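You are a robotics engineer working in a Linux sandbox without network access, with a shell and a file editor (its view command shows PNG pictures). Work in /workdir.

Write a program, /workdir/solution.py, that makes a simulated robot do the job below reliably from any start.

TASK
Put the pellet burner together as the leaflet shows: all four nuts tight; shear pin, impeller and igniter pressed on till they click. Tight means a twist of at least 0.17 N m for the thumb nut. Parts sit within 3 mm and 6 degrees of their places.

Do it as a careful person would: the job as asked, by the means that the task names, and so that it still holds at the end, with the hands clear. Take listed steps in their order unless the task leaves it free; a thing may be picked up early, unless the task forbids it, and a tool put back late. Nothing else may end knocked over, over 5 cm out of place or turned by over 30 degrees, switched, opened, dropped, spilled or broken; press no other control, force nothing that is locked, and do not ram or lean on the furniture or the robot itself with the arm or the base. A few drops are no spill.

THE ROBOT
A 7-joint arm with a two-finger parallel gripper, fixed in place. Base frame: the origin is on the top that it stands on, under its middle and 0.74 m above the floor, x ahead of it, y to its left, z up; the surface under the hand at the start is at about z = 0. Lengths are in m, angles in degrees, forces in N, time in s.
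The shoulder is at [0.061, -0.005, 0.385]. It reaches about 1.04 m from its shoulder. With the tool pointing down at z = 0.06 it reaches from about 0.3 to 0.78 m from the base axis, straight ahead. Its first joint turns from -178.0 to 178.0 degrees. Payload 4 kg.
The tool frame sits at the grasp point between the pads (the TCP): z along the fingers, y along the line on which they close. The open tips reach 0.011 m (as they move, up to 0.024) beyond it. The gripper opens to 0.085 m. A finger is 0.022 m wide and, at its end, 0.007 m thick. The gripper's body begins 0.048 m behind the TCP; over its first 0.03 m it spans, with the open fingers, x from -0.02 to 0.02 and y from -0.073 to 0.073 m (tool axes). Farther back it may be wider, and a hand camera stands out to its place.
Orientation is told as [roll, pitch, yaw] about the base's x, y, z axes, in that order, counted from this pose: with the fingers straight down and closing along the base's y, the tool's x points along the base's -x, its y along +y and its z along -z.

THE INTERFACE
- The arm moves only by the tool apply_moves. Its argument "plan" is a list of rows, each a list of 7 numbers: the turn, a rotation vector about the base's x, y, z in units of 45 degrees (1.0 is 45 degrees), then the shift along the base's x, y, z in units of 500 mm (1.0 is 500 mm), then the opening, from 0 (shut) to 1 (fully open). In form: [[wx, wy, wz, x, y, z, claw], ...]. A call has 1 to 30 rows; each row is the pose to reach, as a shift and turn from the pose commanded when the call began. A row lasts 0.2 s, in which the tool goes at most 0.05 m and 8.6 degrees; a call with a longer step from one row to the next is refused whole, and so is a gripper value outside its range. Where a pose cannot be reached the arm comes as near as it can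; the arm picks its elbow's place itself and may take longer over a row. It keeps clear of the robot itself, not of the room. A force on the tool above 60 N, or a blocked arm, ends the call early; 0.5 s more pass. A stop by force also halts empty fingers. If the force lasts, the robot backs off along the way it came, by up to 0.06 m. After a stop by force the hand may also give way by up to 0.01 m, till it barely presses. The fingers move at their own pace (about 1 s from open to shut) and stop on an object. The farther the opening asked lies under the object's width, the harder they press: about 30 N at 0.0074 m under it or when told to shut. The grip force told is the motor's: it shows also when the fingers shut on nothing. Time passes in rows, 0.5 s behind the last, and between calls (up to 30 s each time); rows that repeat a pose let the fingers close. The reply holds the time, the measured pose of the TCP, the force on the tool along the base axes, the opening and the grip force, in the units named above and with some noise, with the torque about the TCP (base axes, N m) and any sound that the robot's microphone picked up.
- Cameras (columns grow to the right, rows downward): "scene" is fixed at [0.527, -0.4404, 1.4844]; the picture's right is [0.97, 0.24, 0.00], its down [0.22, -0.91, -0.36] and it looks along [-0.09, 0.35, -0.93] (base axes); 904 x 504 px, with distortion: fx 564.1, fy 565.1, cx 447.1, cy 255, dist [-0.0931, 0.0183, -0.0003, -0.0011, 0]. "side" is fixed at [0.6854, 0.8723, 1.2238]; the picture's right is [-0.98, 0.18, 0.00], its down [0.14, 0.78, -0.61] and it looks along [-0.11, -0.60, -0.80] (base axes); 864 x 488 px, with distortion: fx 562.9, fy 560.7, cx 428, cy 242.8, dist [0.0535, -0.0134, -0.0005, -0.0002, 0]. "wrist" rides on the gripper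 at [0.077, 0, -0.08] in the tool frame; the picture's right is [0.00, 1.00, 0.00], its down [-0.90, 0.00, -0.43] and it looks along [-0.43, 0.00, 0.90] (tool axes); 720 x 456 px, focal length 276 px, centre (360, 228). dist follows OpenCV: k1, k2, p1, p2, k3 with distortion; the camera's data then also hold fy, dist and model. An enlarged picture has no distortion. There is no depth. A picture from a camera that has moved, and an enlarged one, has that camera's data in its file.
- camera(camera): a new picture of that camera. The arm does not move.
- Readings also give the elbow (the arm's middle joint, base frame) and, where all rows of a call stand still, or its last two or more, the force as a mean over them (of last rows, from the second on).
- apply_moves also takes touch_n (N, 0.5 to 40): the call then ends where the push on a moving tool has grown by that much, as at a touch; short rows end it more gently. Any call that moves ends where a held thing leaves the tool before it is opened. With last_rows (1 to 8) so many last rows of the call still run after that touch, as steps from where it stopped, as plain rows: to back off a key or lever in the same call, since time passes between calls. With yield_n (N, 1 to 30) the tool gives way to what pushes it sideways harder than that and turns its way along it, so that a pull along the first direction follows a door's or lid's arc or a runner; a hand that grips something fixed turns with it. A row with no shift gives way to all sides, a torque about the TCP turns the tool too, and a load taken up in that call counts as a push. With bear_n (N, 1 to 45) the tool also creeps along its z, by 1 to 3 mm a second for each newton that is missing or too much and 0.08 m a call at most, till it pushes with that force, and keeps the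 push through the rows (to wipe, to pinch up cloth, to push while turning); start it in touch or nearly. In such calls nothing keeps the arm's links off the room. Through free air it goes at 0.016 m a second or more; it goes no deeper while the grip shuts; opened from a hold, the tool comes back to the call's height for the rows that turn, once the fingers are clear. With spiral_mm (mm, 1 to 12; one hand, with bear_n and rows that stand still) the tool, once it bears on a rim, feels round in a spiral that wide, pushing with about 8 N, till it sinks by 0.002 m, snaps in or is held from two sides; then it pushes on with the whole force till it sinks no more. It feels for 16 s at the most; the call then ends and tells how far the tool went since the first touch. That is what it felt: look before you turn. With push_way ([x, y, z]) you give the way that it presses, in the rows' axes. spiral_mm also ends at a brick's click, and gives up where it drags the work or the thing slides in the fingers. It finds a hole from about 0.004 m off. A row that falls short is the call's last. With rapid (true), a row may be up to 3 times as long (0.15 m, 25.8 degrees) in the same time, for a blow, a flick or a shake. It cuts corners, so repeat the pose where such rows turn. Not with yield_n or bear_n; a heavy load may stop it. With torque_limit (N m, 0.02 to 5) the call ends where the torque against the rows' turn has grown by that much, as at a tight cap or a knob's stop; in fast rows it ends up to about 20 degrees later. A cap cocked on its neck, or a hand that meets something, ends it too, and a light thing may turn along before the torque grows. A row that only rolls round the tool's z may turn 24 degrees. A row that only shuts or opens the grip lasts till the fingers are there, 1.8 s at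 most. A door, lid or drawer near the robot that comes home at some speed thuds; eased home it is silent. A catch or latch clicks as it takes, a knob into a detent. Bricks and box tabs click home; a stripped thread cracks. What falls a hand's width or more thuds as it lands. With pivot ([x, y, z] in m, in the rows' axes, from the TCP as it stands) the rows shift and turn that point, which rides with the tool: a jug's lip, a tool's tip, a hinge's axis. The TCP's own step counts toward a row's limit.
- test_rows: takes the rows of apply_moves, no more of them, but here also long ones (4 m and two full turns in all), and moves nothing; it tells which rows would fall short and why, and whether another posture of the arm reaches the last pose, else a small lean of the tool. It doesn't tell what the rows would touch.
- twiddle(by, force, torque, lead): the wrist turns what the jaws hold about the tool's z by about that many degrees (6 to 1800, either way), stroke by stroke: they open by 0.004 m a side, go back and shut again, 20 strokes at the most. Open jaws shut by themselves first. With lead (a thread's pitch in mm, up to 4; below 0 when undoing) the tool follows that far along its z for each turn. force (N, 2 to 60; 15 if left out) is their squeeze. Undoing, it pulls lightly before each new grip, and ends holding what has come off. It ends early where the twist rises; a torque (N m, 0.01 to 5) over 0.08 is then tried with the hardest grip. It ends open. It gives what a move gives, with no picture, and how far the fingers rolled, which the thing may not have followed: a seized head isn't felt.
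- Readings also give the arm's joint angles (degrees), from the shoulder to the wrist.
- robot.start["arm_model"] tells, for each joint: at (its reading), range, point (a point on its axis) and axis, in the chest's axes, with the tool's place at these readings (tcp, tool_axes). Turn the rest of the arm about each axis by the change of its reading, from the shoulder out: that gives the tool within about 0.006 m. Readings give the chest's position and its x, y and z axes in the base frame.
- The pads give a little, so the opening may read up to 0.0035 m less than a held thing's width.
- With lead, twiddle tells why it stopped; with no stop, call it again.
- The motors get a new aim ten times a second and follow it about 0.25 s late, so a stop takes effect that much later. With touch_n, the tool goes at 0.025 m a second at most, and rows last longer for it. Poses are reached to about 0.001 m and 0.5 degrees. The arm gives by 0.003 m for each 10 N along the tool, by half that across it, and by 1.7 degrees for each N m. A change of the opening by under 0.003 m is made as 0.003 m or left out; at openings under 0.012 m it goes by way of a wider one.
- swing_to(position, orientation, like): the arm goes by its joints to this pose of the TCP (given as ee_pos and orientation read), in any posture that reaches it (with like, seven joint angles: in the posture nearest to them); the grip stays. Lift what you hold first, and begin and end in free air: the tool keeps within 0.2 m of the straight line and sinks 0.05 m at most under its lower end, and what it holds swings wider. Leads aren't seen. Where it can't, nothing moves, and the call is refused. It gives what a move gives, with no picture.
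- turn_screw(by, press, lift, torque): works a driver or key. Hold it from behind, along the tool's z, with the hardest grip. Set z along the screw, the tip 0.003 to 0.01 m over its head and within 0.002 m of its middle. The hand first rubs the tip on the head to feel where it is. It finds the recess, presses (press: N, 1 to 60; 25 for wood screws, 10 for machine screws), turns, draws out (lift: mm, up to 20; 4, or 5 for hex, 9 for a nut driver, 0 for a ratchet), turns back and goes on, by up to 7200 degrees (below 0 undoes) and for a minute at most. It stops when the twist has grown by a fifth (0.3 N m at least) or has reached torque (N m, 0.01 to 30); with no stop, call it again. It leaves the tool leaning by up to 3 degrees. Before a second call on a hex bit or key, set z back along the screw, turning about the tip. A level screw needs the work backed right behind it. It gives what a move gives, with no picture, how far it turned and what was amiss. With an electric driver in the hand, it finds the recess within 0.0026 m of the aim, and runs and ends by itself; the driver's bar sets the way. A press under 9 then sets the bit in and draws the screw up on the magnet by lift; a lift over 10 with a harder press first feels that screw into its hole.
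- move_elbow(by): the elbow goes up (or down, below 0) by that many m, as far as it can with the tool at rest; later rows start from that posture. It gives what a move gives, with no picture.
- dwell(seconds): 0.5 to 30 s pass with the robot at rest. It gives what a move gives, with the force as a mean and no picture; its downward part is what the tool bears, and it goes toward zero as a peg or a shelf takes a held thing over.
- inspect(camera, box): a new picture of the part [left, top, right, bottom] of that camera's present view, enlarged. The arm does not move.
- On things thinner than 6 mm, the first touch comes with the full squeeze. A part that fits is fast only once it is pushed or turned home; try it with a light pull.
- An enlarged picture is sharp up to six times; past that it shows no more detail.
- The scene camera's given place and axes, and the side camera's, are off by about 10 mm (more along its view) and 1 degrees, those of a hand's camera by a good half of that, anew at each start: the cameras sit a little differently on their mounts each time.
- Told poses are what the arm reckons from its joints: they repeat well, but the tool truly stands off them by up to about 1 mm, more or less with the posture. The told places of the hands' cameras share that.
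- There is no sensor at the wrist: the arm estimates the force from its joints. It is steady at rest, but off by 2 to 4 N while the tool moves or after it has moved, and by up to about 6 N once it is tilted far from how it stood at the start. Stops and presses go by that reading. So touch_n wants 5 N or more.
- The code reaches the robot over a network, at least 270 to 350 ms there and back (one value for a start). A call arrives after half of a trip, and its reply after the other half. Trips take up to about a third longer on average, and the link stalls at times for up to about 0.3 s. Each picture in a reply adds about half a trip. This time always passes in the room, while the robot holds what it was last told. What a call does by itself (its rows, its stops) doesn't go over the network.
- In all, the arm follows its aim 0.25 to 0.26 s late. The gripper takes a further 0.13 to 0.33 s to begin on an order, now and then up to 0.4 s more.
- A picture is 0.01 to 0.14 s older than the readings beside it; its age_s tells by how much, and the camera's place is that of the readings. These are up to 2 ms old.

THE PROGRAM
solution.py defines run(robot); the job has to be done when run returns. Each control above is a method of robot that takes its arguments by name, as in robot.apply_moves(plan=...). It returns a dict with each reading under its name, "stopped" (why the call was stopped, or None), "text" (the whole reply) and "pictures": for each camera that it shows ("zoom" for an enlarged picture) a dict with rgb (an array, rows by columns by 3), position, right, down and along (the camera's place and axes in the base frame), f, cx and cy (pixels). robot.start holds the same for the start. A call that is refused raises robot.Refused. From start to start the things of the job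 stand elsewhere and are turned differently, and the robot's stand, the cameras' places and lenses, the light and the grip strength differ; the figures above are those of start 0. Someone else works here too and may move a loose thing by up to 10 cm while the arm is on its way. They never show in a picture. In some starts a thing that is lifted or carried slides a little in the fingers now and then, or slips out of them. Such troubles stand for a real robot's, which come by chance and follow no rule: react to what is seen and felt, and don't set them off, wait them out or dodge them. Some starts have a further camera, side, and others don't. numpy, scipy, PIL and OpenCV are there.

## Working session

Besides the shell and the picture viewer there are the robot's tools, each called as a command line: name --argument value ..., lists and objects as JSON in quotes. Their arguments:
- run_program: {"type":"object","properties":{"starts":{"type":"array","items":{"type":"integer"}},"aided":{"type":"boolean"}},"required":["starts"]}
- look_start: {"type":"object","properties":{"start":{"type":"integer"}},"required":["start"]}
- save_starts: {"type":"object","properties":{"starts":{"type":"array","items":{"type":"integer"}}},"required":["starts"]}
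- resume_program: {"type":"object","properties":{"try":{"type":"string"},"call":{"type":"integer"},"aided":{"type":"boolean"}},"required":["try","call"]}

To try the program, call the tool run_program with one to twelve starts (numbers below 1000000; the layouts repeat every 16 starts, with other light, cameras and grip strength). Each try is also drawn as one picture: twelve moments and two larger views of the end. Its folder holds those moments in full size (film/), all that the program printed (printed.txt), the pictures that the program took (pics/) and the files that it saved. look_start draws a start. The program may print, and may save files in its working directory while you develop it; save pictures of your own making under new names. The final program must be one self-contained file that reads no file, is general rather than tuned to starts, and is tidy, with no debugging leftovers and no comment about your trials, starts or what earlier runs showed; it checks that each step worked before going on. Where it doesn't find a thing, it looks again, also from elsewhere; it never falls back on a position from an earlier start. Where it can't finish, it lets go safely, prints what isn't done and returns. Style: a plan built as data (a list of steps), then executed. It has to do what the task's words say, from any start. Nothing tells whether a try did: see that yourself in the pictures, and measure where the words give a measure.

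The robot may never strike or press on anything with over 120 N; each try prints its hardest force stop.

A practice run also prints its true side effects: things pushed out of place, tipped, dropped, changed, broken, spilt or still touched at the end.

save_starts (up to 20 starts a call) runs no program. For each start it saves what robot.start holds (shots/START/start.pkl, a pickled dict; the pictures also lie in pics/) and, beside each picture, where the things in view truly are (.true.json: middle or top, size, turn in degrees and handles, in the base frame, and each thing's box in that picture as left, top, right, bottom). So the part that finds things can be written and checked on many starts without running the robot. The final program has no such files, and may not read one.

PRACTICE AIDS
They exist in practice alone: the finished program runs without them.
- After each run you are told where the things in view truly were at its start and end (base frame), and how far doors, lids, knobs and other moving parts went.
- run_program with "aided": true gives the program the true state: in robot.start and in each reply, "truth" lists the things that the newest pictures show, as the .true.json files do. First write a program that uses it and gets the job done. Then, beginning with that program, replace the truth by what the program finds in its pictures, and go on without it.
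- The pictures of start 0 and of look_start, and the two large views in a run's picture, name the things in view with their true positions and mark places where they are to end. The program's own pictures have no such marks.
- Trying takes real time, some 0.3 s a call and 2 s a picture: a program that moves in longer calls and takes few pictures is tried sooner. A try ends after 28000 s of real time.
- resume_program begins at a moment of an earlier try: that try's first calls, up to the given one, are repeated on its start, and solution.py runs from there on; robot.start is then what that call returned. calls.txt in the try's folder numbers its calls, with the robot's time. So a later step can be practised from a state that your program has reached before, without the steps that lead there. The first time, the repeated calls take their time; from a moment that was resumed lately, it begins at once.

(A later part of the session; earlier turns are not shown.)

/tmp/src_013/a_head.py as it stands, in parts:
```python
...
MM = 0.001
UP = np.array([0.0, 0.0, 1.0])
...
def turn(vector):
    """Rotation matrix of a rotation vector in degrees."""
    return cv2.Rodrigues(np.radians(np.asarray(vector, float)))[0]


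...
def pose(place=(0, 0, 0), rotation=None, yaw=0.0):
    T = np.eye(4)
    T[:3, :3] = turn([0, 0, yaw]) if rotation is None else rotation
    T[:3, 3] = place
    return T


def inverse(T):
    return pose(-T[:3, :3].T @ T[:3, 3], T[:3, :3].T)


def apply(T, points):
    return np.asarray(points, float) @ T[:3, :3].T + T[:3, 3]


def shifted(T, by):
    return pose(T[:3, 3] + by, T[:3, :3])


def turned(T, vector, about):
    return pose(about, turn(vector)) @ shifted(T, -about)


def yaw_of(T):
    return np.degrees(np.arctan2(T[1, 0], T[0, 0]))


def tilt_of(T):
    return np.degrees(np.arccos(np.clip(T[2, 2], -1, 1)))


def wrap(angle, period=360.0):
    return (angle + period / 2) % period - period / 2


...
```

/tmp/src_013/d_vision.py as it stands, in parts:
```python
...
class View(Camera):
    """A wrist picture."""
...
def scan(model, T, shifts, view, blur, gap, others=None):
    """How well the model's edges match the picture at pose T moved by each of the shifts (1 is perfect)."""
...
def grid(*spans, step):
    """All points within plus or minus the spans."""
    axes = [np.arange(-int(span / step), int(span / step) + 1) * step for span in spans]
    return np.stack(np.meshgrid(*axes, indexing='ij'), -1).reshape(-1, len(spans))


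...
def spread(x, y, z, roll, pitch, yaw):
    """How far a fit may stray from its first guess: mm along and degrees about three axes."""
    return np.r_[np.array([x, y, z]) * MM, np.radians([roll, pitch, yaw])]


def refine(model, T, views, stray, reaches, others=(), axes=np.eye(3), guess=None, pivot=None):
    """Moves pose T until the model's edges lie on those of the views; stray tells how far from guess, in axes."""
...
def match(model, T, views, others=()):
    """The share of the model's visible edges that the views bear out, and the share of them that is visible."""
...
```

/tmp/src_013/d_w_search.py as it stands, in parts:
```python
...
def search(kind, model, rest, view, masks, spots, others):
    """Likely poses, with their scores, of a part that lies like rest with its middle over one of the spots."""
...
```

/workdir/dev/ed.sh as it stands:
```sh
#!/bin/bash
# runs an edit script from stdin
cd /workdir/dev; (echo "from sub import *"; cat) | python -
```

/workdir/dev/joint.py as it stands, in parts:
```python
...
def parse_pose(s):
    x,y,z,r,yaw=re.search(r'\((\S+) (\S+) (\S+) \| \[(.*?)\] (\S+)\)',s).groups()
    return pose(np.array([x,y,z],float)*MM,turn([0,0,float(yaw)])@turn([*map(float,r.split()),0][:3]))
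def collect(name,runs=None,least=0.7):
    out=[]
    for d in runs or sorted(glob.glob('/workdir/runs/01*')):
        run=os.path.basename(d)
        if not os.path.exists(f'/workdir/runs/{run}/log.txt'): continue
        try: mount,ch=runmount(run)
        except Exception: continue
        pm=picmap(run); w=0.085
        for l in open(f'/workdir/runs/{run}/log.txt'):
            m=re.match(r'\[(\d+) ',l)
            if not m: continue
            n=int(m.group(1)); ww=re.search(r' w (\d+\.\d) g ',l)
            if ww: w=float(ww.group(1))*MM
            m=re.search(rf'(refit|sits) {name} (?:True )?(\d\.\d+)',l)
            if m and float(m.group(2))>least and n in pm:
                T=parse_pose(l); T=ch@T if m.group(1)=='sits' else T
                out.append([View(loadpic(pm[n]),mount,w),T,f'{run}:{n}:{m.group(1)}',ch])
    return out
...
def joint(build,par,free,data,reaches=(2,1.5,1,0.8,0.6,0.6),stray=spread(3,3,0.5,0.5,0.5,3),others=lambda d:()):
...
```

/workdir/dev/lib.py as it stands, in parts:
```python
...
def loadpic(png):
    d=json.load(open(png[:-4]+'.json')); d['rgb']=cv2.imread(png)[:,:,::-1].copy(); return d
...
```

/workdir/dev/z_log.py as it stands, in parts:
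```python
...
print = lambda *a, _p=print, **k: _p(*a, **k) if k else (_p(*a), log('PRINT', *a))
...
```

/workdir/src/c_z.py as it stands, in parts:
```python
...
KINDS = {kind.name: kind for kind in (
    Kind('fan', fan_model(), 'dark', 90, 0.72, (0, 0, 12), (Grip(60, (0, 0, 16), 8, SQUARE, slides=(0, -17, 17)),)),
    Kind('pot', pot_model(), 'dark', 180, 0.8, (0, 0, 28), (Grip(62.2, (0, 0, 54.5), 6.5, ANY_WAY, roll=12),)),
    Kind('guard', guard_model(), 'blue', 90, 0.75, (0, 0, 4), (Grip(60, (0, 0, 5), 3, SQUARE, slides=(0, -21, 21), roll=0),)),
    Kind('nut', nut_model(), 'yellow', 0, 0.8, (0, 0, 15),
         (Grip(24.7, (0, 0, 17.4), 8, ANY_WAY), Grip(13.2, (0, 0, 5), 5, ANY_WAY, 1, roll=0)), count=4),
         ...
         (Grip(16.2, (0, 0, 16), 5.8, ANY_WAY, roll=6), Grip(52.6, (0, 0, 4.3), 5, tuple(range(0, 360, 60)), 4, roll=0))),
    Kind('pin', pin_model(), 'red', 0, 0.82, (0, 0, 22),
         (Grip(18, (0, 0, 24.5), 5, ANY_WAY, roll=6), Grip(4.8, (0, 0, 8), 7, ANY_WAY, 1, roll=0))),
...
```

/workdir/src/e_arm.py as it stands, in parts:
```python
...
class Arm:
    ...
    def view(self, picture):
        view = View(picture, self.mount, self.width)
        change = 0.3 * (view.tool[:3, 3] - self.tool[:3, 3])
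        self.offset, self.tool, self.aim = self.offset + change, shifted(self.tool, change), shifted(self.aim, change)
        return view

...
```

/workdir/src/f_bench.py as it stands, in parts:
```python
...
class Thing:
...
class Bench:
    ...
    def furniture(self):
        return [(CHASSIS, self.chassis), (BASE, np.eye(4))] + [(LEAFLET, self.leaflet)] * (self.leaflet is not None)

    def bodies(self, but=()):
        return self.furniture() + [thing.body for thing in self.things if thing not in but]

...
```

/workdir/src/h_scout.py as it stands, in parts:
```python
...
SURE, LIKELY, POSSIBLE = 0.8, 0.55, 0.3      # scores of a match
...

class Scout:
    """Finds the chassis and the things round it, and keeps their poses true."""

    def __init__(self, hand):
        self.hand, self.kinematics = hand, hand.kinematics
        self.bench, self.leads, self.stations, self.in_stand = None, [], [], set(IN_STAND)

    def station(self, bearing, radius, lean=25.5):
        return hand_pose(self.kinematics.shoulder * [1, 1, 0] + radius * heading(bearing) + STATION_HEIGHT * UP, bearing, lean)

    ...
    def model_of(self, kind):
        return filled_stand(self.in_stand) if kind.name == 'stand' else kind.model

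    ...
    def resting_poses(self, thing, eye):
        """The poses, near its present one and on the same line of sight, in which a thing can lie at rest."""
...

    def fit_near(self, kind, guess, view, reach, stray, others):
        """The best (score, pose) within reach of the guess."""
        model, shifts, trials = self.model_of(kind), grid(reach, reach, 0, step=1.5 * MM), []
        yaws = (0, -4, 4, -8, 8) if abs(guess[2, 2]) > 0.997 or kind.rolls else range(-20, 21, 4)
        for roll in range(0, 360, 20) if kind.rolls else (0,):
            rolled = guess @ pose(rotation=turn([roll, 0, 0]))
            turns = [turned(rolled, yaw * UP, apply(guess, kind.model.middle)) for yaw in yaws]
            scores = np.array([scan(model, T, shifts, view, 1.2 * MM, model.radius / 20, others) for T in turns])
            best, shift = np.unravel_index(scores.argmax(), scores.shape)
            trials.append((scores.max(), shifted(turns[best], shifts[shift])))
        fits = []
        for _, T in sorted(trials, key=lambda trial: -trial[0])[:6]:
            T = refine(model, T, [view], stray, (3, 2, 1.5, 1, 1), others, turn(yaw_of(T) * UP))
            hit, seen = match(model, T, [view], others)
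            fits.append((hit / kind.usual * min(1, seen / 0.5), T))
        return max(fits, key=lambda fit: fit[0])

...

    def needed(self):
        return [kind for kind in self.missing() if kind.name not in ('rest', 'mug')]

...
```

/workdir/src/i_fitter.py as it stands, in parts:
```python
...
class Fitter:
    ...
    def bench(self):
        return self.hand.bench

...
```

View /tmp/m.png

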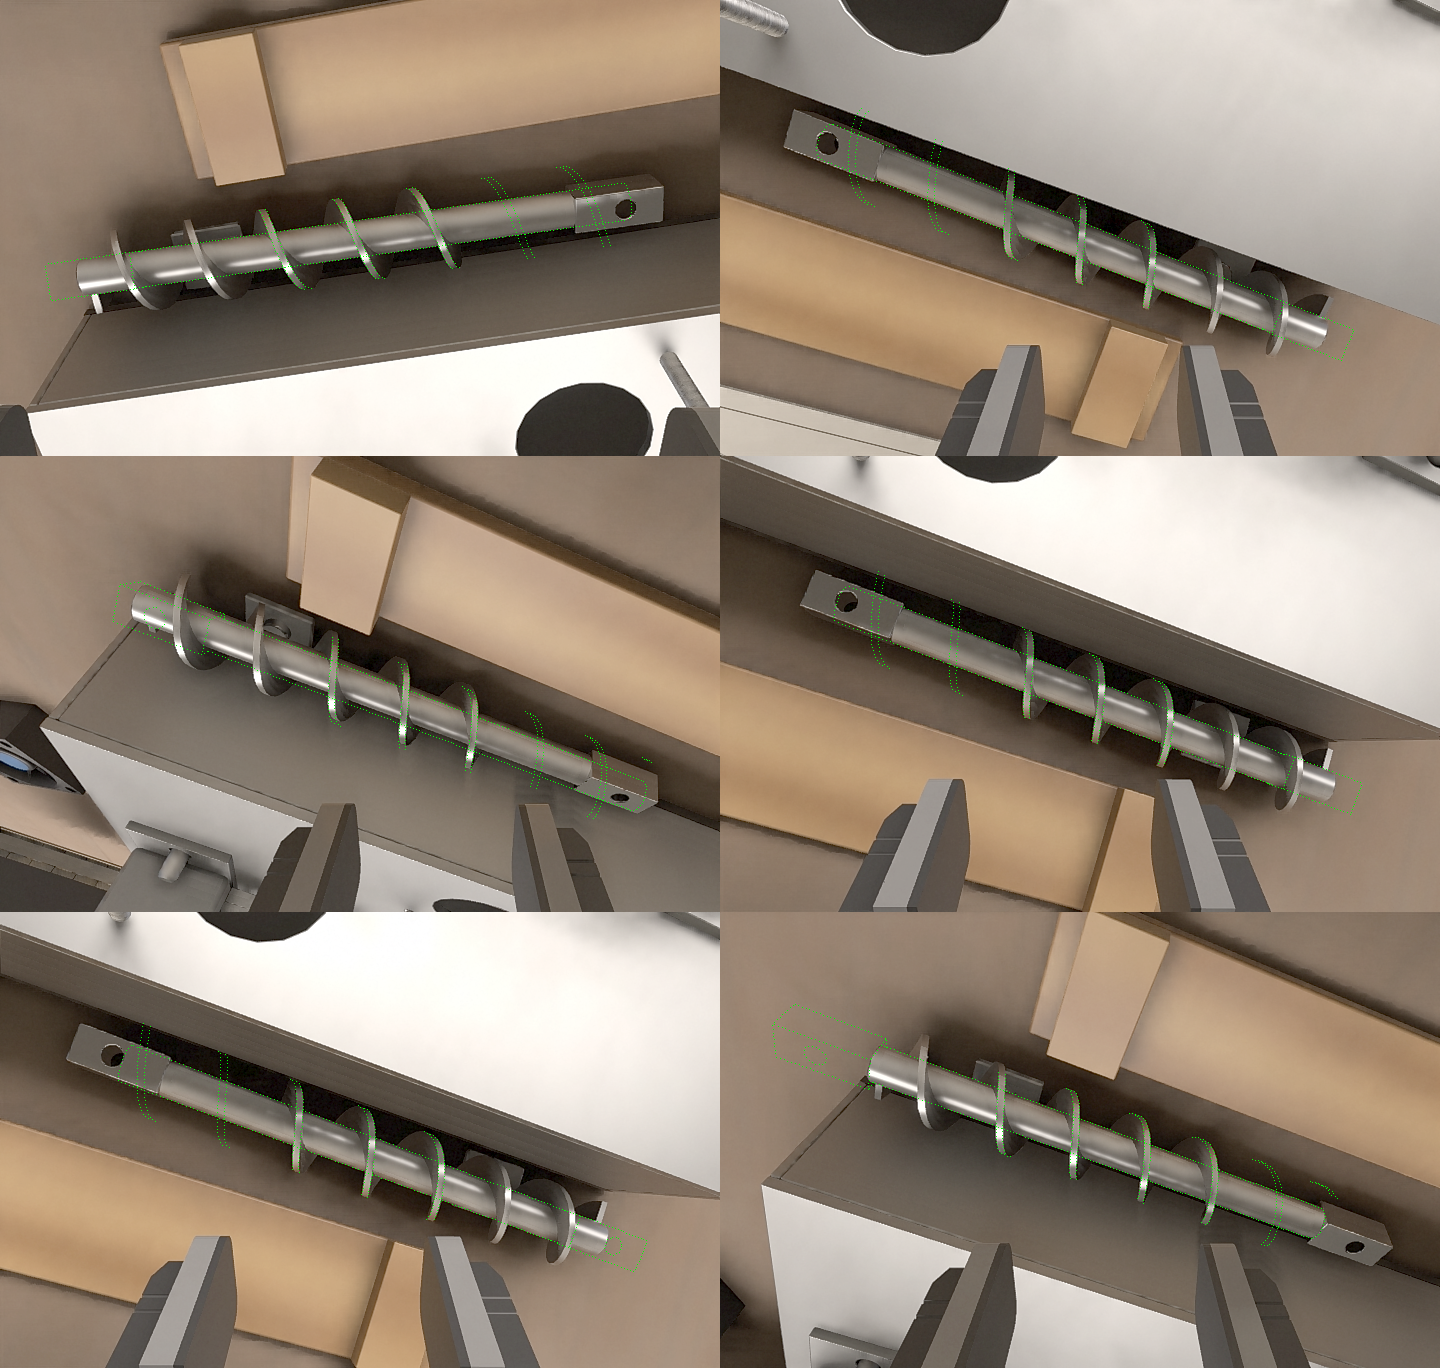

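```bash
cd /workdir; dev/ed.sh <<'E'
cut('src/h_scout.py','    def fit_near(self, kind, guess','    def needed(self):','''    def best_fit(self, kind, guesses, shifts, stray, view, others):
        """The best (score, pose) that comes of the guesses, each moved by one of the shifts."""
        model, trials, fits = self.model_of(kind), [], []
        for T in guesses:
            scores = scan(model, T, shifts, view, 1.2 * MM, model.radius / 20, others)
            trials.append((scores.max(), shifted(T, shifts[scores.argmax()])))
        for _, T in sorted(trials, key=lambda trial: -trial[0])[:len(trials) // 8 + 1][:8]:
            T = refine(model, T, [view], stray, (3, 2, 1.5, 1, 1), others, turn(yaw_of(T) * UP))
            hit, seen = match(model, T, [view], others)
            fits.append((hit / kind.usual * min(1, seen / 0.5), T))
        return max(fits, key=lambda fit: fit[0])

    def refit(self, thing, view, reach):
        """Fits a lying thing anew within reach of its pose, and tells how well it matches."""
        kind, shifts = thing.kind, grid(reach, reach, 0, step=1.5 * MM)
        others = self.bench.furniture() if kind.name == 'stand' else self.bench.bodies([thing])
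        resting, free = spread(3, 3, 0.4, 0.4, 0.4, 4), spread(3, 3, 2, 4 + 8 * kind.rolls, 4, 4)
        fits = [self.best_fit(kind, variants(kind, T), shifts, resting, view, others) for T in self.resting_poses(thing, view.eye)]
        score, T = max(fits, key=lambda fit: fit[0], default=(-1, None))
        if score < SURE and kind.grips:
            fit = self.best_fit(kind, variants(kind, thing.pose), shifts, free, view, others)
            score, T = fit if fit[0] > score + 0.1 else (score, T)
        if kind.rolls:
            along = grid(0.04, 0, 0, step=0.5 * MM) @ T[:3, :3].T
            score, T = max((score, T), self.best_fit(kind, screwed(kind, T), along, free, view, others), key=lambda fit: fit[0])
        thing.score, thing.pose = score, T if score > LIKELY else thing.pose
        return score

''')
sub('src/h_scout.py','''class Scout:
''','''def variants(kind, T):
    """The turns that a thing may have which was found at pose T: one on its side is easily mistaken end for end."""
    centre = apply(T, np.array(kind.balance or (0, 0, 0)) * MM)
    if kind.rolls:
        return [turned(T @ pose(rotation=turn([roll, 0, 0])), yaw * UP, centre) for roll in range(0, 360, 45) for yaw in range(-9, 10, 3)]
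    yaws = range(0, 360, 6) if 20 < tilt_of(T) < 160 else (0, -4, 4, -8, 8) if kind.period else (0,)
    return [turned(T, yaw * UP, centre) for yaw in yaws]


def screwed(kind, T):
    """All poses of the auger on the line of pose T, either way round, but for a shift along it."""
    centre = pose(np.array(kind.balance) * MM)
    return [T @ centre @ pose(rotation=turn([roll, 0, 0])) @ pose(yaw=flip) @ inverse(centre)
            for flip in (0, 180) for roll in range(0, 360, 10)]


class Scout:
''')
sub('src/c_z.py',"0.82, (0, 0, 22),","0.82, (0, 0, 23.5),")
sub('dev/joint.py','''    return pose(np.array([x,y,z],float)*MM,turn([0,0,float(yaw)])@turn([*map(float,r.split()),0][:3]))''','''    r=[*map(float,r.split())]
    if len(r)==2: r=r+[min(np.arange(-130,130,0.25),key=lambda c:abs(yaw_of(pose(rotation=turn(r+[c]))))+abs(c)/1000) if np.hypot(*r)>8 else 0]
    return pose(np.array([x,y,z],float)*MM,turn([0,0,float(yaw)])@turn(r))''')
sub('dev/joint.py',"out.append([View(loadpic(pm[n]),mount,w),T,f'{run}:{n}:{m.group(1)}',ch])","""tr=re.search(r'vs-truth \\[(.*?)\\] yaw (\\S+) tilt (\\S+)',l)
                tr=tr and (apply(T,KINDS[name].model.middle)-np.array(tr[1].split(),float)*MM,yaw_of(T)-float(tr[2]),float(tr[3]))
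                out.append([View(loadpic(pm[n]),mount,w),T,f'{run}:{n}:{m.group(1)}',ch]+[tr]*with_truth)""")
sub('dev/joint.py',"def collect(name,runs=None,least=0.7):","def collect(name,runs=None,least=0.7,with_truth=False):")
E
cat > dev/refit_test.py <<'E'
from joint import *
class H: pass
def scout_for(ch):
    h=H(); h.kinematics=None; s=Scout(h); s.bench=Bench(None,ch); s.in_stand=set(); return s
def one(a):
    name,run=a; out=[]
    for v,T,tag,ch,tr in collect(name,[run],0.5,True):
        if 'sits' in tag or not tr: continue
        if name=='pin' and tr[2]<20: continue
        s=scout_for(ch); th=Thing(KINDS[name],T); t0=time.process_time()
        e0=th.middle-tr[0]
        sc=s.refit(th,v,12*MM); e=th.middle-tr[0]
        out.append(f"{tag:24s} before {np.linalg.norm(e0)*1e3:5.1f} yaw {wrap(yaw_of(T)-tr[1]):5.0f} after {np.linalg.norm(e)*1e3:5.1f} {np.round(e*1e3,1)} yaw {wrap(yaw_of(th.pose)-tr[1]):5.0f} tilt {tilt_of(th.pose):4.0f}/{tr[2]:.0f} score {sc:.2f} cpu {time.process_time()-t0:.1f}")
    return out
if __name__=='__main__':
    from multiprocessing import Pool
    runs=[os.path.basename(d) for d in sorted(glob.glob('/workdir/runs/'+(sys.argv[2] if len(sys.argv)>2 else '01[2-9]*')))]
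    for o in Pool(2).imap(one,[(sys.argv[1],r) for r in runs]):
        for l in o: print(l,flush=True)
E
cd dev; timeout 560 python refit_test.py auger
```

```text
012_start0:120:refit     before   1.0 yaw     0 after   1.0 [-0.2  0.9  0.3] yaw     0 tilt    1/0 score 1.14 cpu 0.6
012_start1:132:refit     before   2.5 yaw     0 after   2.6 [2.3 0.7 1.1] yaw     0 tilt    4/4 score 1.16 cpu 0.5
012_start2:49:refit      before   1.8 yaw     0 after   1.9 [-1.1 -1.4  0.7] yaw     0 tilt   15/15 score 1.38 cpu 0.6
012_start2:159:refit     before   2.1 yaw     0 after   2.3 [-0.8 -1.9  1. ] yaw     0 tilt   13/15 score 1.28 cpu 0.6
012_start4:124:refit     before   2.0 yaw     0 after   1.9 [-1.5 -0.2  1.3] yaw    -0 tilt   15/15 score 1.24 cpu 0.5
013_start0:291:refit     before   0.8 yaw     0 after   0.8 [-0.2  0.6  0.5] yaw    -0 tilt    1/0 score 1.14 cpu 0.6
013_start4:304:refit     before   2.0 yaw     0 after   2.0 [-1.5 -0.   1.4] yaw     0 tilt   15/15 score 1.25 cpu 0.6
013_start4:318:refit     before   1.6 yaw     0 after   1.7 [-0.5 -1.1  1.2] yaw    -0 tilt   18/15 score 1.41 cpu 0.5
013_start4:321:refit     before   1.7 yaw     0 after   1.7 [-0.7 -0.8  1.4] yaw     0 tilt   14/15 score 1.40 cpu 0.4
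013_start4:334:refit     before   1.4 yaw     0 after   1.5 [ 0.2 -0.2  1.5] yaw    -0 tilt   17/15 score 1.31 cpu 0.4
013_start4:340:refit     before   1.2 yaw     0 after   1.1 [-0.2 -0.2  1.1] yaw    -0 tilt   14/15 score 1.39 cpu 0.4
013_start4:354:refit     before   1.4 yaw     0 after   1.4 [ 0.1 -0.4  1.3] yaw    -0 tilt   17/15 score 1.33 cpu 0.4
013_start4:359:refit     before   1.3 yaw     0 after   1.3 [-0.  -0.7  1.1] yaw     0 tilt   14/15 score 1.41 cpu 0.4
013_start4:373:refit     before   1.4 yaw     0 after   1.4 [ 0.2 -0.6  1.3] yaw    -0 tilt   17/15 score 1.31 cpu 0.4
013_start4:378:refit     before   1.6 yaw     0 after   1.6 [ 0.3 -0.9  1.3] yaw     0 tilt   14/15 score 1.38 cpu 0.4
013_start4:392:refit     before   1.2 yaw     0 after   1.2 [ 0.5 -0.   1.1] yaw    -0 tilt   17/15 score 1.33 cpu 0.3
013_start4:397:refit     before   1.2 yaw     0 after   1.2 [ 0.4 -0.1  1.1] yaw     0 tilt   14/15 score 1.37 cpu 0.4
013_start4:411:refit     before   1.4 yaw     0 after   1.4 [-0.2 -0.   1.4] yaw     0 tilt   17/15 score 1.37 cpu 0.3
013_start4:416:refit     before   1.3 yaw     0 after   1.3 [-0.2 -0.   1.3] yaw     0 tilt   14/15 score 1.40 cpu 0.4
013_start4:429:refit     before   1.4 yaw     0 after   1.5 [ 0.1 -0.7  1.3] yaw    -0 tilt   17/15 score 1.33 cpu 0.4
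013_start4:434:refit     before   1.4 yaw     0 after   1.4 [ 0.4 -0.8  1.1] yaw     0 tilt   14/15 score 1.37 cpu 0.4
013_start4:448:refit     before   1.6 yaw     0 after   1.6 [-0.6 -0.5  1.4] yaw    -0 tilt   17/15 score 1.33 cpu 0.4
014_start0:122:refit     before   1.2 yaw     0 after   1.2 [0.7 0.9 0.5] yaw    -0 tilt    1/0 score 1.29 cpu 0.6
014_start3:50:refit      before   3.1 yaw     2 after   3.1 [ 1.1  1.5 -2.4] yaw     2 tilt    4/0 score 0.81 cpu 0.4
014_start3:155:refit     before   1.3 yaw     0 after   1.3 [-1.1  0.5  0.4] yaw     0 tilt    0/0 score 1.17 cpu 0.4
014_start5:120:refit     before   1.4 yaw     0 after   1.4 [1.3 0.4 0.4] yaw     0 tilt    0/0 score 1.27 cpu 0.5
014_start5:139:refit     before   1.0 yaw     0 after   1.0 [0.9 0.  0.5] yaw     0 tilt   16/16 score 1.43 cpu 0.5
014_start5:142:refit     before   1.2 yaw     0 after   1.3 [ 1.2 -0.1  0.5] yaw     0 tilt   16/16 score 1.38 cpu 0.5
016_start10:86:refit     before   1.4 yaw     0 after   1.5 [-0.4 -0.5  1.4] yaw    -0 tilt    1/0 score 1.31 cpu 0.5
016_start3:53:refit      before   1.6 yaw     1 after   1.0 [-1.   0.3  0.1] yaw    -0 tilt    1/0 score 1.16 cpu 0.3
016_start3:137:refit     before   1.0 yaw     0 after   1.0 [-0.8  0.5 -0.1] yaw     0 tilt    0/0 score 1.19 cpu 0.3
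016_start5:108:refit     before   1.4 yaw     0 after   1.4 [1.1 0.8 0.6] yaw     0 tilt    0/0 score 1.25 cpu 0.4
016_start8:51:refit      before  10.6 yaw  -179 after   1.7 [ 0.9 -0.1  1.4] yaw     0 tilt    2/2 score 1.50 cpu 0.5
016_start8:120:refit     before   8.4 yaw  -180 after   1.6 [ 0.4 -0.7  1.4] yaw    -0 tilt    2/2 score 1.32 cpu 0.5
016_start8:126:refit     before   5.6 yaw  -179 after   1.9 [1.7 0.1 1. ] yaw     0 tilt    3/2 score 1.41 cpu 0.5
016_start8:132:refit     before   9.4 yaw  -180 after   1.7 [ 1.2 -0.5  1.1] yaw    -0 tilt    2/2 score 1.36 cpu 0.5
016_start8:135:refit     before  15.1 yaw  -180 after   1.7 [ 1.1 -0.5  1.2] yaw    -0 tilt    2/2 score 1.33 cpu 0.6
016_start8:140:refit     before  27.3 yaw  -180 after   1.5 [1.1 0.2 0.9] yaw     0 tilt    3/2 score 1.40 cpu 0.5
016_start8:143:refit     before  27.8 yaw  -180 after   1.6 [1.1 0.  1.1] yaw    -0 tilt    2/2 score 1.41 cpu 0.4
016_start8:148:refit     before  27.2 yaw  -180 after   1.5 [ 0.8 -0.5  1.2] yaw     0 tilt    4/2 score 1.36 cpu 0.5
016_start8:177:refit     before  34.9 yaw   179 after  34.9 [-0.7 30.3 17.3] yaw   179 tilt    0/8 score 0.55 cpu 0.6
016_start8:186:refit     before  15.2 yaw     1 after   0.6 [ 0.2 -0.5  0.2] yaw    -0 tilt    8/8 score 1.36 cpu 0.5
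016_start8:195:refit     before   1.3 yaw     0 after   1.3 [ 0.1 -1.   0.8] yaw     0 tilt    8/8 score 1.14 cpu 0.6
016_start8:199:refit     before   1.0 yaw     0 after   1.0 [ 0.4 -0.7  0.6] yaw     0 tilt    8/8 score 1.34 cpu 0.5
016_start8:212:refit     before   1.7 yaw     0 after   1.7 [-0.6 -0.5  1.5] yaw    -0 tilt   14/15 score 1.35 cpu 0.4
016_start8:218:refit     before   1.3 yaw     0 after   1.3 [-0.1 -0.6  1.1] yaw    -0 tilt   14/15 score 1.38 cpu 0.4
```

```bash
cd /workdir; ls; wc -l src/*.py; cat src/a_head.py; cat src/c_z*.py
```

```text
__pycache__
dev
pics
runs
shots
solution.py
src
start0
    85 src/a_head.py
   122 src/b_shapes.py
   177 src/c_parts.py
    98 src/c_z.py
   268 src/d_vision.py
    74 src/d_w_search.py
   196 src/e_arm.py
   301 src/f_bench.py
   118 src/g_hand.py
   249 src/h_scout.py
   389 src/i_fitter.py
    89 src/j_plan.py
  2166 total
"""Assembles the pellet burner as its leaflet shows.

Every part is found by fitting an edge model to wrist-camera pictures, picked up, measured again in the
fingers, lined up with its seat and set down by touch.  Lengths are in m (models in mm), angles in degrees.
"""
import contextlib
import functools
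import itertools
from dataclasses import dataclass

import cv2
import numpy as np
from scipy.optimize import least_squares
from scipy.spatial import ConvexHull
from scipy.spatial.transform import Rotation

MM = 0.001
UP = np.array([0.0, 0.0, 1.0])


# ---------------------------------------------------------------- poses

def unit(v):
    v = np.asarray(v, float)
    return v / np.maximum(np.linalg.norm(v, axis=-1, keepdims=True), 1e-12)


def turn(vector):
    """Rotation matrix of a rotation vector in degrees."""
    return cv2.Rodrigues(np.radians(np.asarray(vector, float)))[0]


def turn_of(matrix):
    """Rotation vector in degrees of a rotation matrix (or of a pose)."""
    return Rotation.from_matrix(matrix[:3, :3]).as_rotvec(degrees=True)


def pose(place=(0, 0, 0), rotation=None, yaw=0.0):
    T = np.eye(4)
    T[:3, :3] = turn([0, 0, yaw]) if rotation is None else rotation
    T[:3, 3] = place
    return T


def inverse(T):
    return pose(-T[:3, :3].T @ T[:3, 3], T[:3, :3].T)


def apply(T, points):
    return np.asarray(points, float) @ T[:3, :3].T + T[:3, 3]


def shifted(T, by):
    return pose(T[:3, 3] + by, T[:3, :3])


def turned(T, vector, about):
    return pose(about, turn(vector)) @ shifted(T, -about)


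def yaw_of(T):
    return np.degrees(np.arctan2(T[1, 0], T[0, 0]))


def tilt_of(T):
    return np.degrees(np.arccos(np.clip(T[2, 2], -1, 1)))


def wrap(angle, period=360.0):
    return (angle + period / 2) % period - period / 2


def heading(angle):
    return np.array([np.cos(np.radians(angle)), np.sin(np.radians(angle)), 0.0])


def apart(A, B):
    """Distance between the origins of two poses."""
    return float(np.linalg.norm(A[:3, 3] - B[:3, 3]))


def angle_between(A, B):
    return float(np.linalg.norm(turn_of(B @ inverse(A))))


# ---------------------------------------------------------------- kinds of things and how to hold them

ANY_WAY, SQUARE, ALONG_X, ALONG_Y = tuple(range(0, 360, 10)), (0, 90, 180, 270), (0, 180), (90, 270)


@dataclass
class Grip:
    """Pads that close to width along one of the headings, on centre, their tips depth below it (mm, part's frame)."""
    width: float
    centre: tuple
    depth: float
    headings: tuple
    cost: float = 0.0
    slides: tuple = (0,)           # other places for the pads along the faces
    roll: int = 18                 # how far the hand may come leaning over one finger
    lean: int = 180                # how far it may lean about the line between the pads
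    span: float = 0.0              # how much of the part's length the pads have to cover
    frames: tuple = (np.eye(4),)   # the places on the part at which all this holds


def auger_grips():
    """By its square end, or across two flights wherever they are uppermost."""
    along_flight = tuple(pose([angle / 15 * MM, 0, 0], turn([angle, 0, 0])) for angle in range(-270, 90, 5))
    faces = (np.eye(4), pose(rotation=turn([90, 0, 0])))
    return (Grip(12, (19, 0, 0), 4, ALONG_Y, slides=(0, -3, 3, -6, 6), roll=6, span=20, frames=faces),
            Grip(26, (95, 0, 10.4), 3.6, (22, 202), 1, roll=6, lean=0, frames=along_flight))


@dataclass(eq=False)
class Kind:
    name: str
    model: Model
    colour: str
    period: int            # the turn after which it looks and fits the same; 0 if it is round
    usual: float           # how well a clear picture of it matches
    balance: tuple = ()    # its centre of mass, in mm
    grips: tuple = ()
    count: int = 1
    rolls: bool = False    # whether it may lie rolled about its length, and fits upside down too

    def alike(self):
        """The turns with which it sits in its place as well."""
        yaws = ANY_WAY if self.period <= 60 else range(0, 360, self.period)
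        return [pose(yaw=yaw) for yaw in yaws] + [pose(rotation=turn([180, 0, 0]))] * self.rolls

    def rests(self):
        """The poses in which it can lie on a level surface, from upright to upside down."""
        if not self.grips:
            return [np.eye(4)]
        if self.rolls:
            return [pose(-self.model.wire[:, 2].min() * UP, turn([roll, 0, 0])) for roll in (0, 30, -30, 60, -60, 90)]
        points, rests = self.model.wire, {}
        for normal in np.unique(ConvexHull(points).equations[:, :3].round(3), axis=0):
            tilt, side = np.degrees([np.arccos(np.clip(-normal[2], -1, 1)), np.arctan2(normal[1], normal[0])])
            T = pose(rotation=turn([0, tilt, 0])) @ pose(yaw=-side * (1 < tilt < 179))
            lying, (x, y, _) = apply(T, points) / MM, apply(T, self.balance)
            foot = cv2.convexHull(np.float32(lying[lying[:, 2] < lying[:, 2].min() + 0.4, :2]))
            if cv2.pointPolygonTest(foot, (x, y), True) > -1 and cv2.arcLength(foot, True) > 20:
                T = T if self.period else pose(rotation=turn([0, tilt, 0]))
                key = round(tilt / 12), round(wrap(side + 1, self.period or 1) / 25) * (6 < tilt < 174)
                rests.setdefault(key, []).append((cv2.contourArea(foot), shifted(T, -lying[:, 2].min() * MM * UP)))
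        return [max(rests[key], key=lambda rest: rest[0])[1] for key in sorted(rests)]


KINDS = {kind.name: kind for kind in (
    Kind('fan', fan_model(), 'dark', 90, 0.72, (0, 0, 12), (Grip(60, (0, 0, 16), 8, SQUARE, slides=(0, -17, 17)),)),
    Kind('pot', pot_model(), 'dark', 180, 0.8, (0, 0, 28), (Grip(62.2, (0, 0, 54.5), 6.5, ANY_WAY, roll=12),)),
    Kind('guard', guard_model(), 'blue', 90, 0.75, (0, 0, 4), (Grip(60, (0, 0, 5), 3, SQUARE, slides=(0, -21, 21), roll=0),)),
    Kind('nut', nut_model(), 'yellow', 0, 0.8, (0, 0, 15),
         (Grip(24.7, (0, 0, 17.4), 8, ANY_WAY), Grip(13.2, (0, 0, 5), 5, ANY_WAY, 1, roll=0)), count=4),
    Kind('bearing', bearing_model(), 'white', 180, 0.7, (0, 0, 12),
         (Grip(11.8, (0, 0, 17), 7.5, ALONG_X, 0.3), Grip(30, (0, 0, 19), 8.5, ALONG_Y))),
    Kind('motor', motor_model(), 'grey', 360, 0.76, (2, 0, 25),
         (Grip(49.4, (0, 0, 29), 10, ALONG_Y), Grip(42.8, (0, 0, 32), 6.5, ALONG_X, 0.5))),
    Kind('auger', auger_model(), 'steel', 360, 0.54, (88, 0, 0), auger_grips(), rolls=True),
    Kind('impeller', impeller_model(), 'white', 60, 0.74, (0, 0, 8),
         (Grip(16.2, (0, 0, 16), 5.8, ANY_WAY, roll=6), Grip(52.6, (0, 0, 4.3), 5, tuple(range(0, 360, 60)), 4, roll=0))),
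    Kind('pin', pin_model(), 'red', 0, 0.82, (0, 0, 23.5),
         (Grip(18, (0, 0, 24.5), 5, ANY_WAY, roll=6), Grip(4.8, (0, 0, 8), 7, ANY_WAY, 1, roll=0))),
    Kind('igniter', igniter_model(), 'white', 0, 0.8, (0, 0, 47), (Grip(17.2, (0, 0, 62), 9, ANY_WAY, roll=6),)),
    Kind('cover', cover_model(), 'red', 360, 0.88, (0, 0, 27),
         (Grip(48.8, (0, 0, 30), 10, ALONG_Y, slides=(0, -15, 15, -30, 30, -45, 45)),
          Grip(31.8, (-34.2, 0, 44), 3.7, ALONG_X, 1.5, roll=6))),
    Kind('spreader', spreader_model(), 'steel', 0, 0.72, (0, 0, 22),
         (Grip(54.8, (0, 0, 37), 8, ANY_WAY, roll=12), Grip(62.4, (0, 0, 10), 6, ANY_WAY, 3, roll=0))),
    Kind('funnel', funnel_model(), 'grey', 90, 0.8, (0, 0, 28),
         (Grip(52.2, (0, 0, 39), 8, SQUARE, slides=(0, -12, 12)), Grip(23.5, (0, 0, 4), 4, SQUARE, 2, roll=0))),
    Kind('stand', block_model(), 'wood', 360, 0.8),
    Kind('rest', rest_model(), 'wood', 360, 0.6),
    Kind('mug', mug_model(), 'yellow', 0, 0.7))}


def filled_stand(names):
    """The wooden stand as it looks with these parts in it."""
    parts = [piece.moved(IN_STAND[name]) for name in names for piece in KINDS[name].model.pieces]
    return Model(KINDS['stand'].model.pieces + parts)
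```

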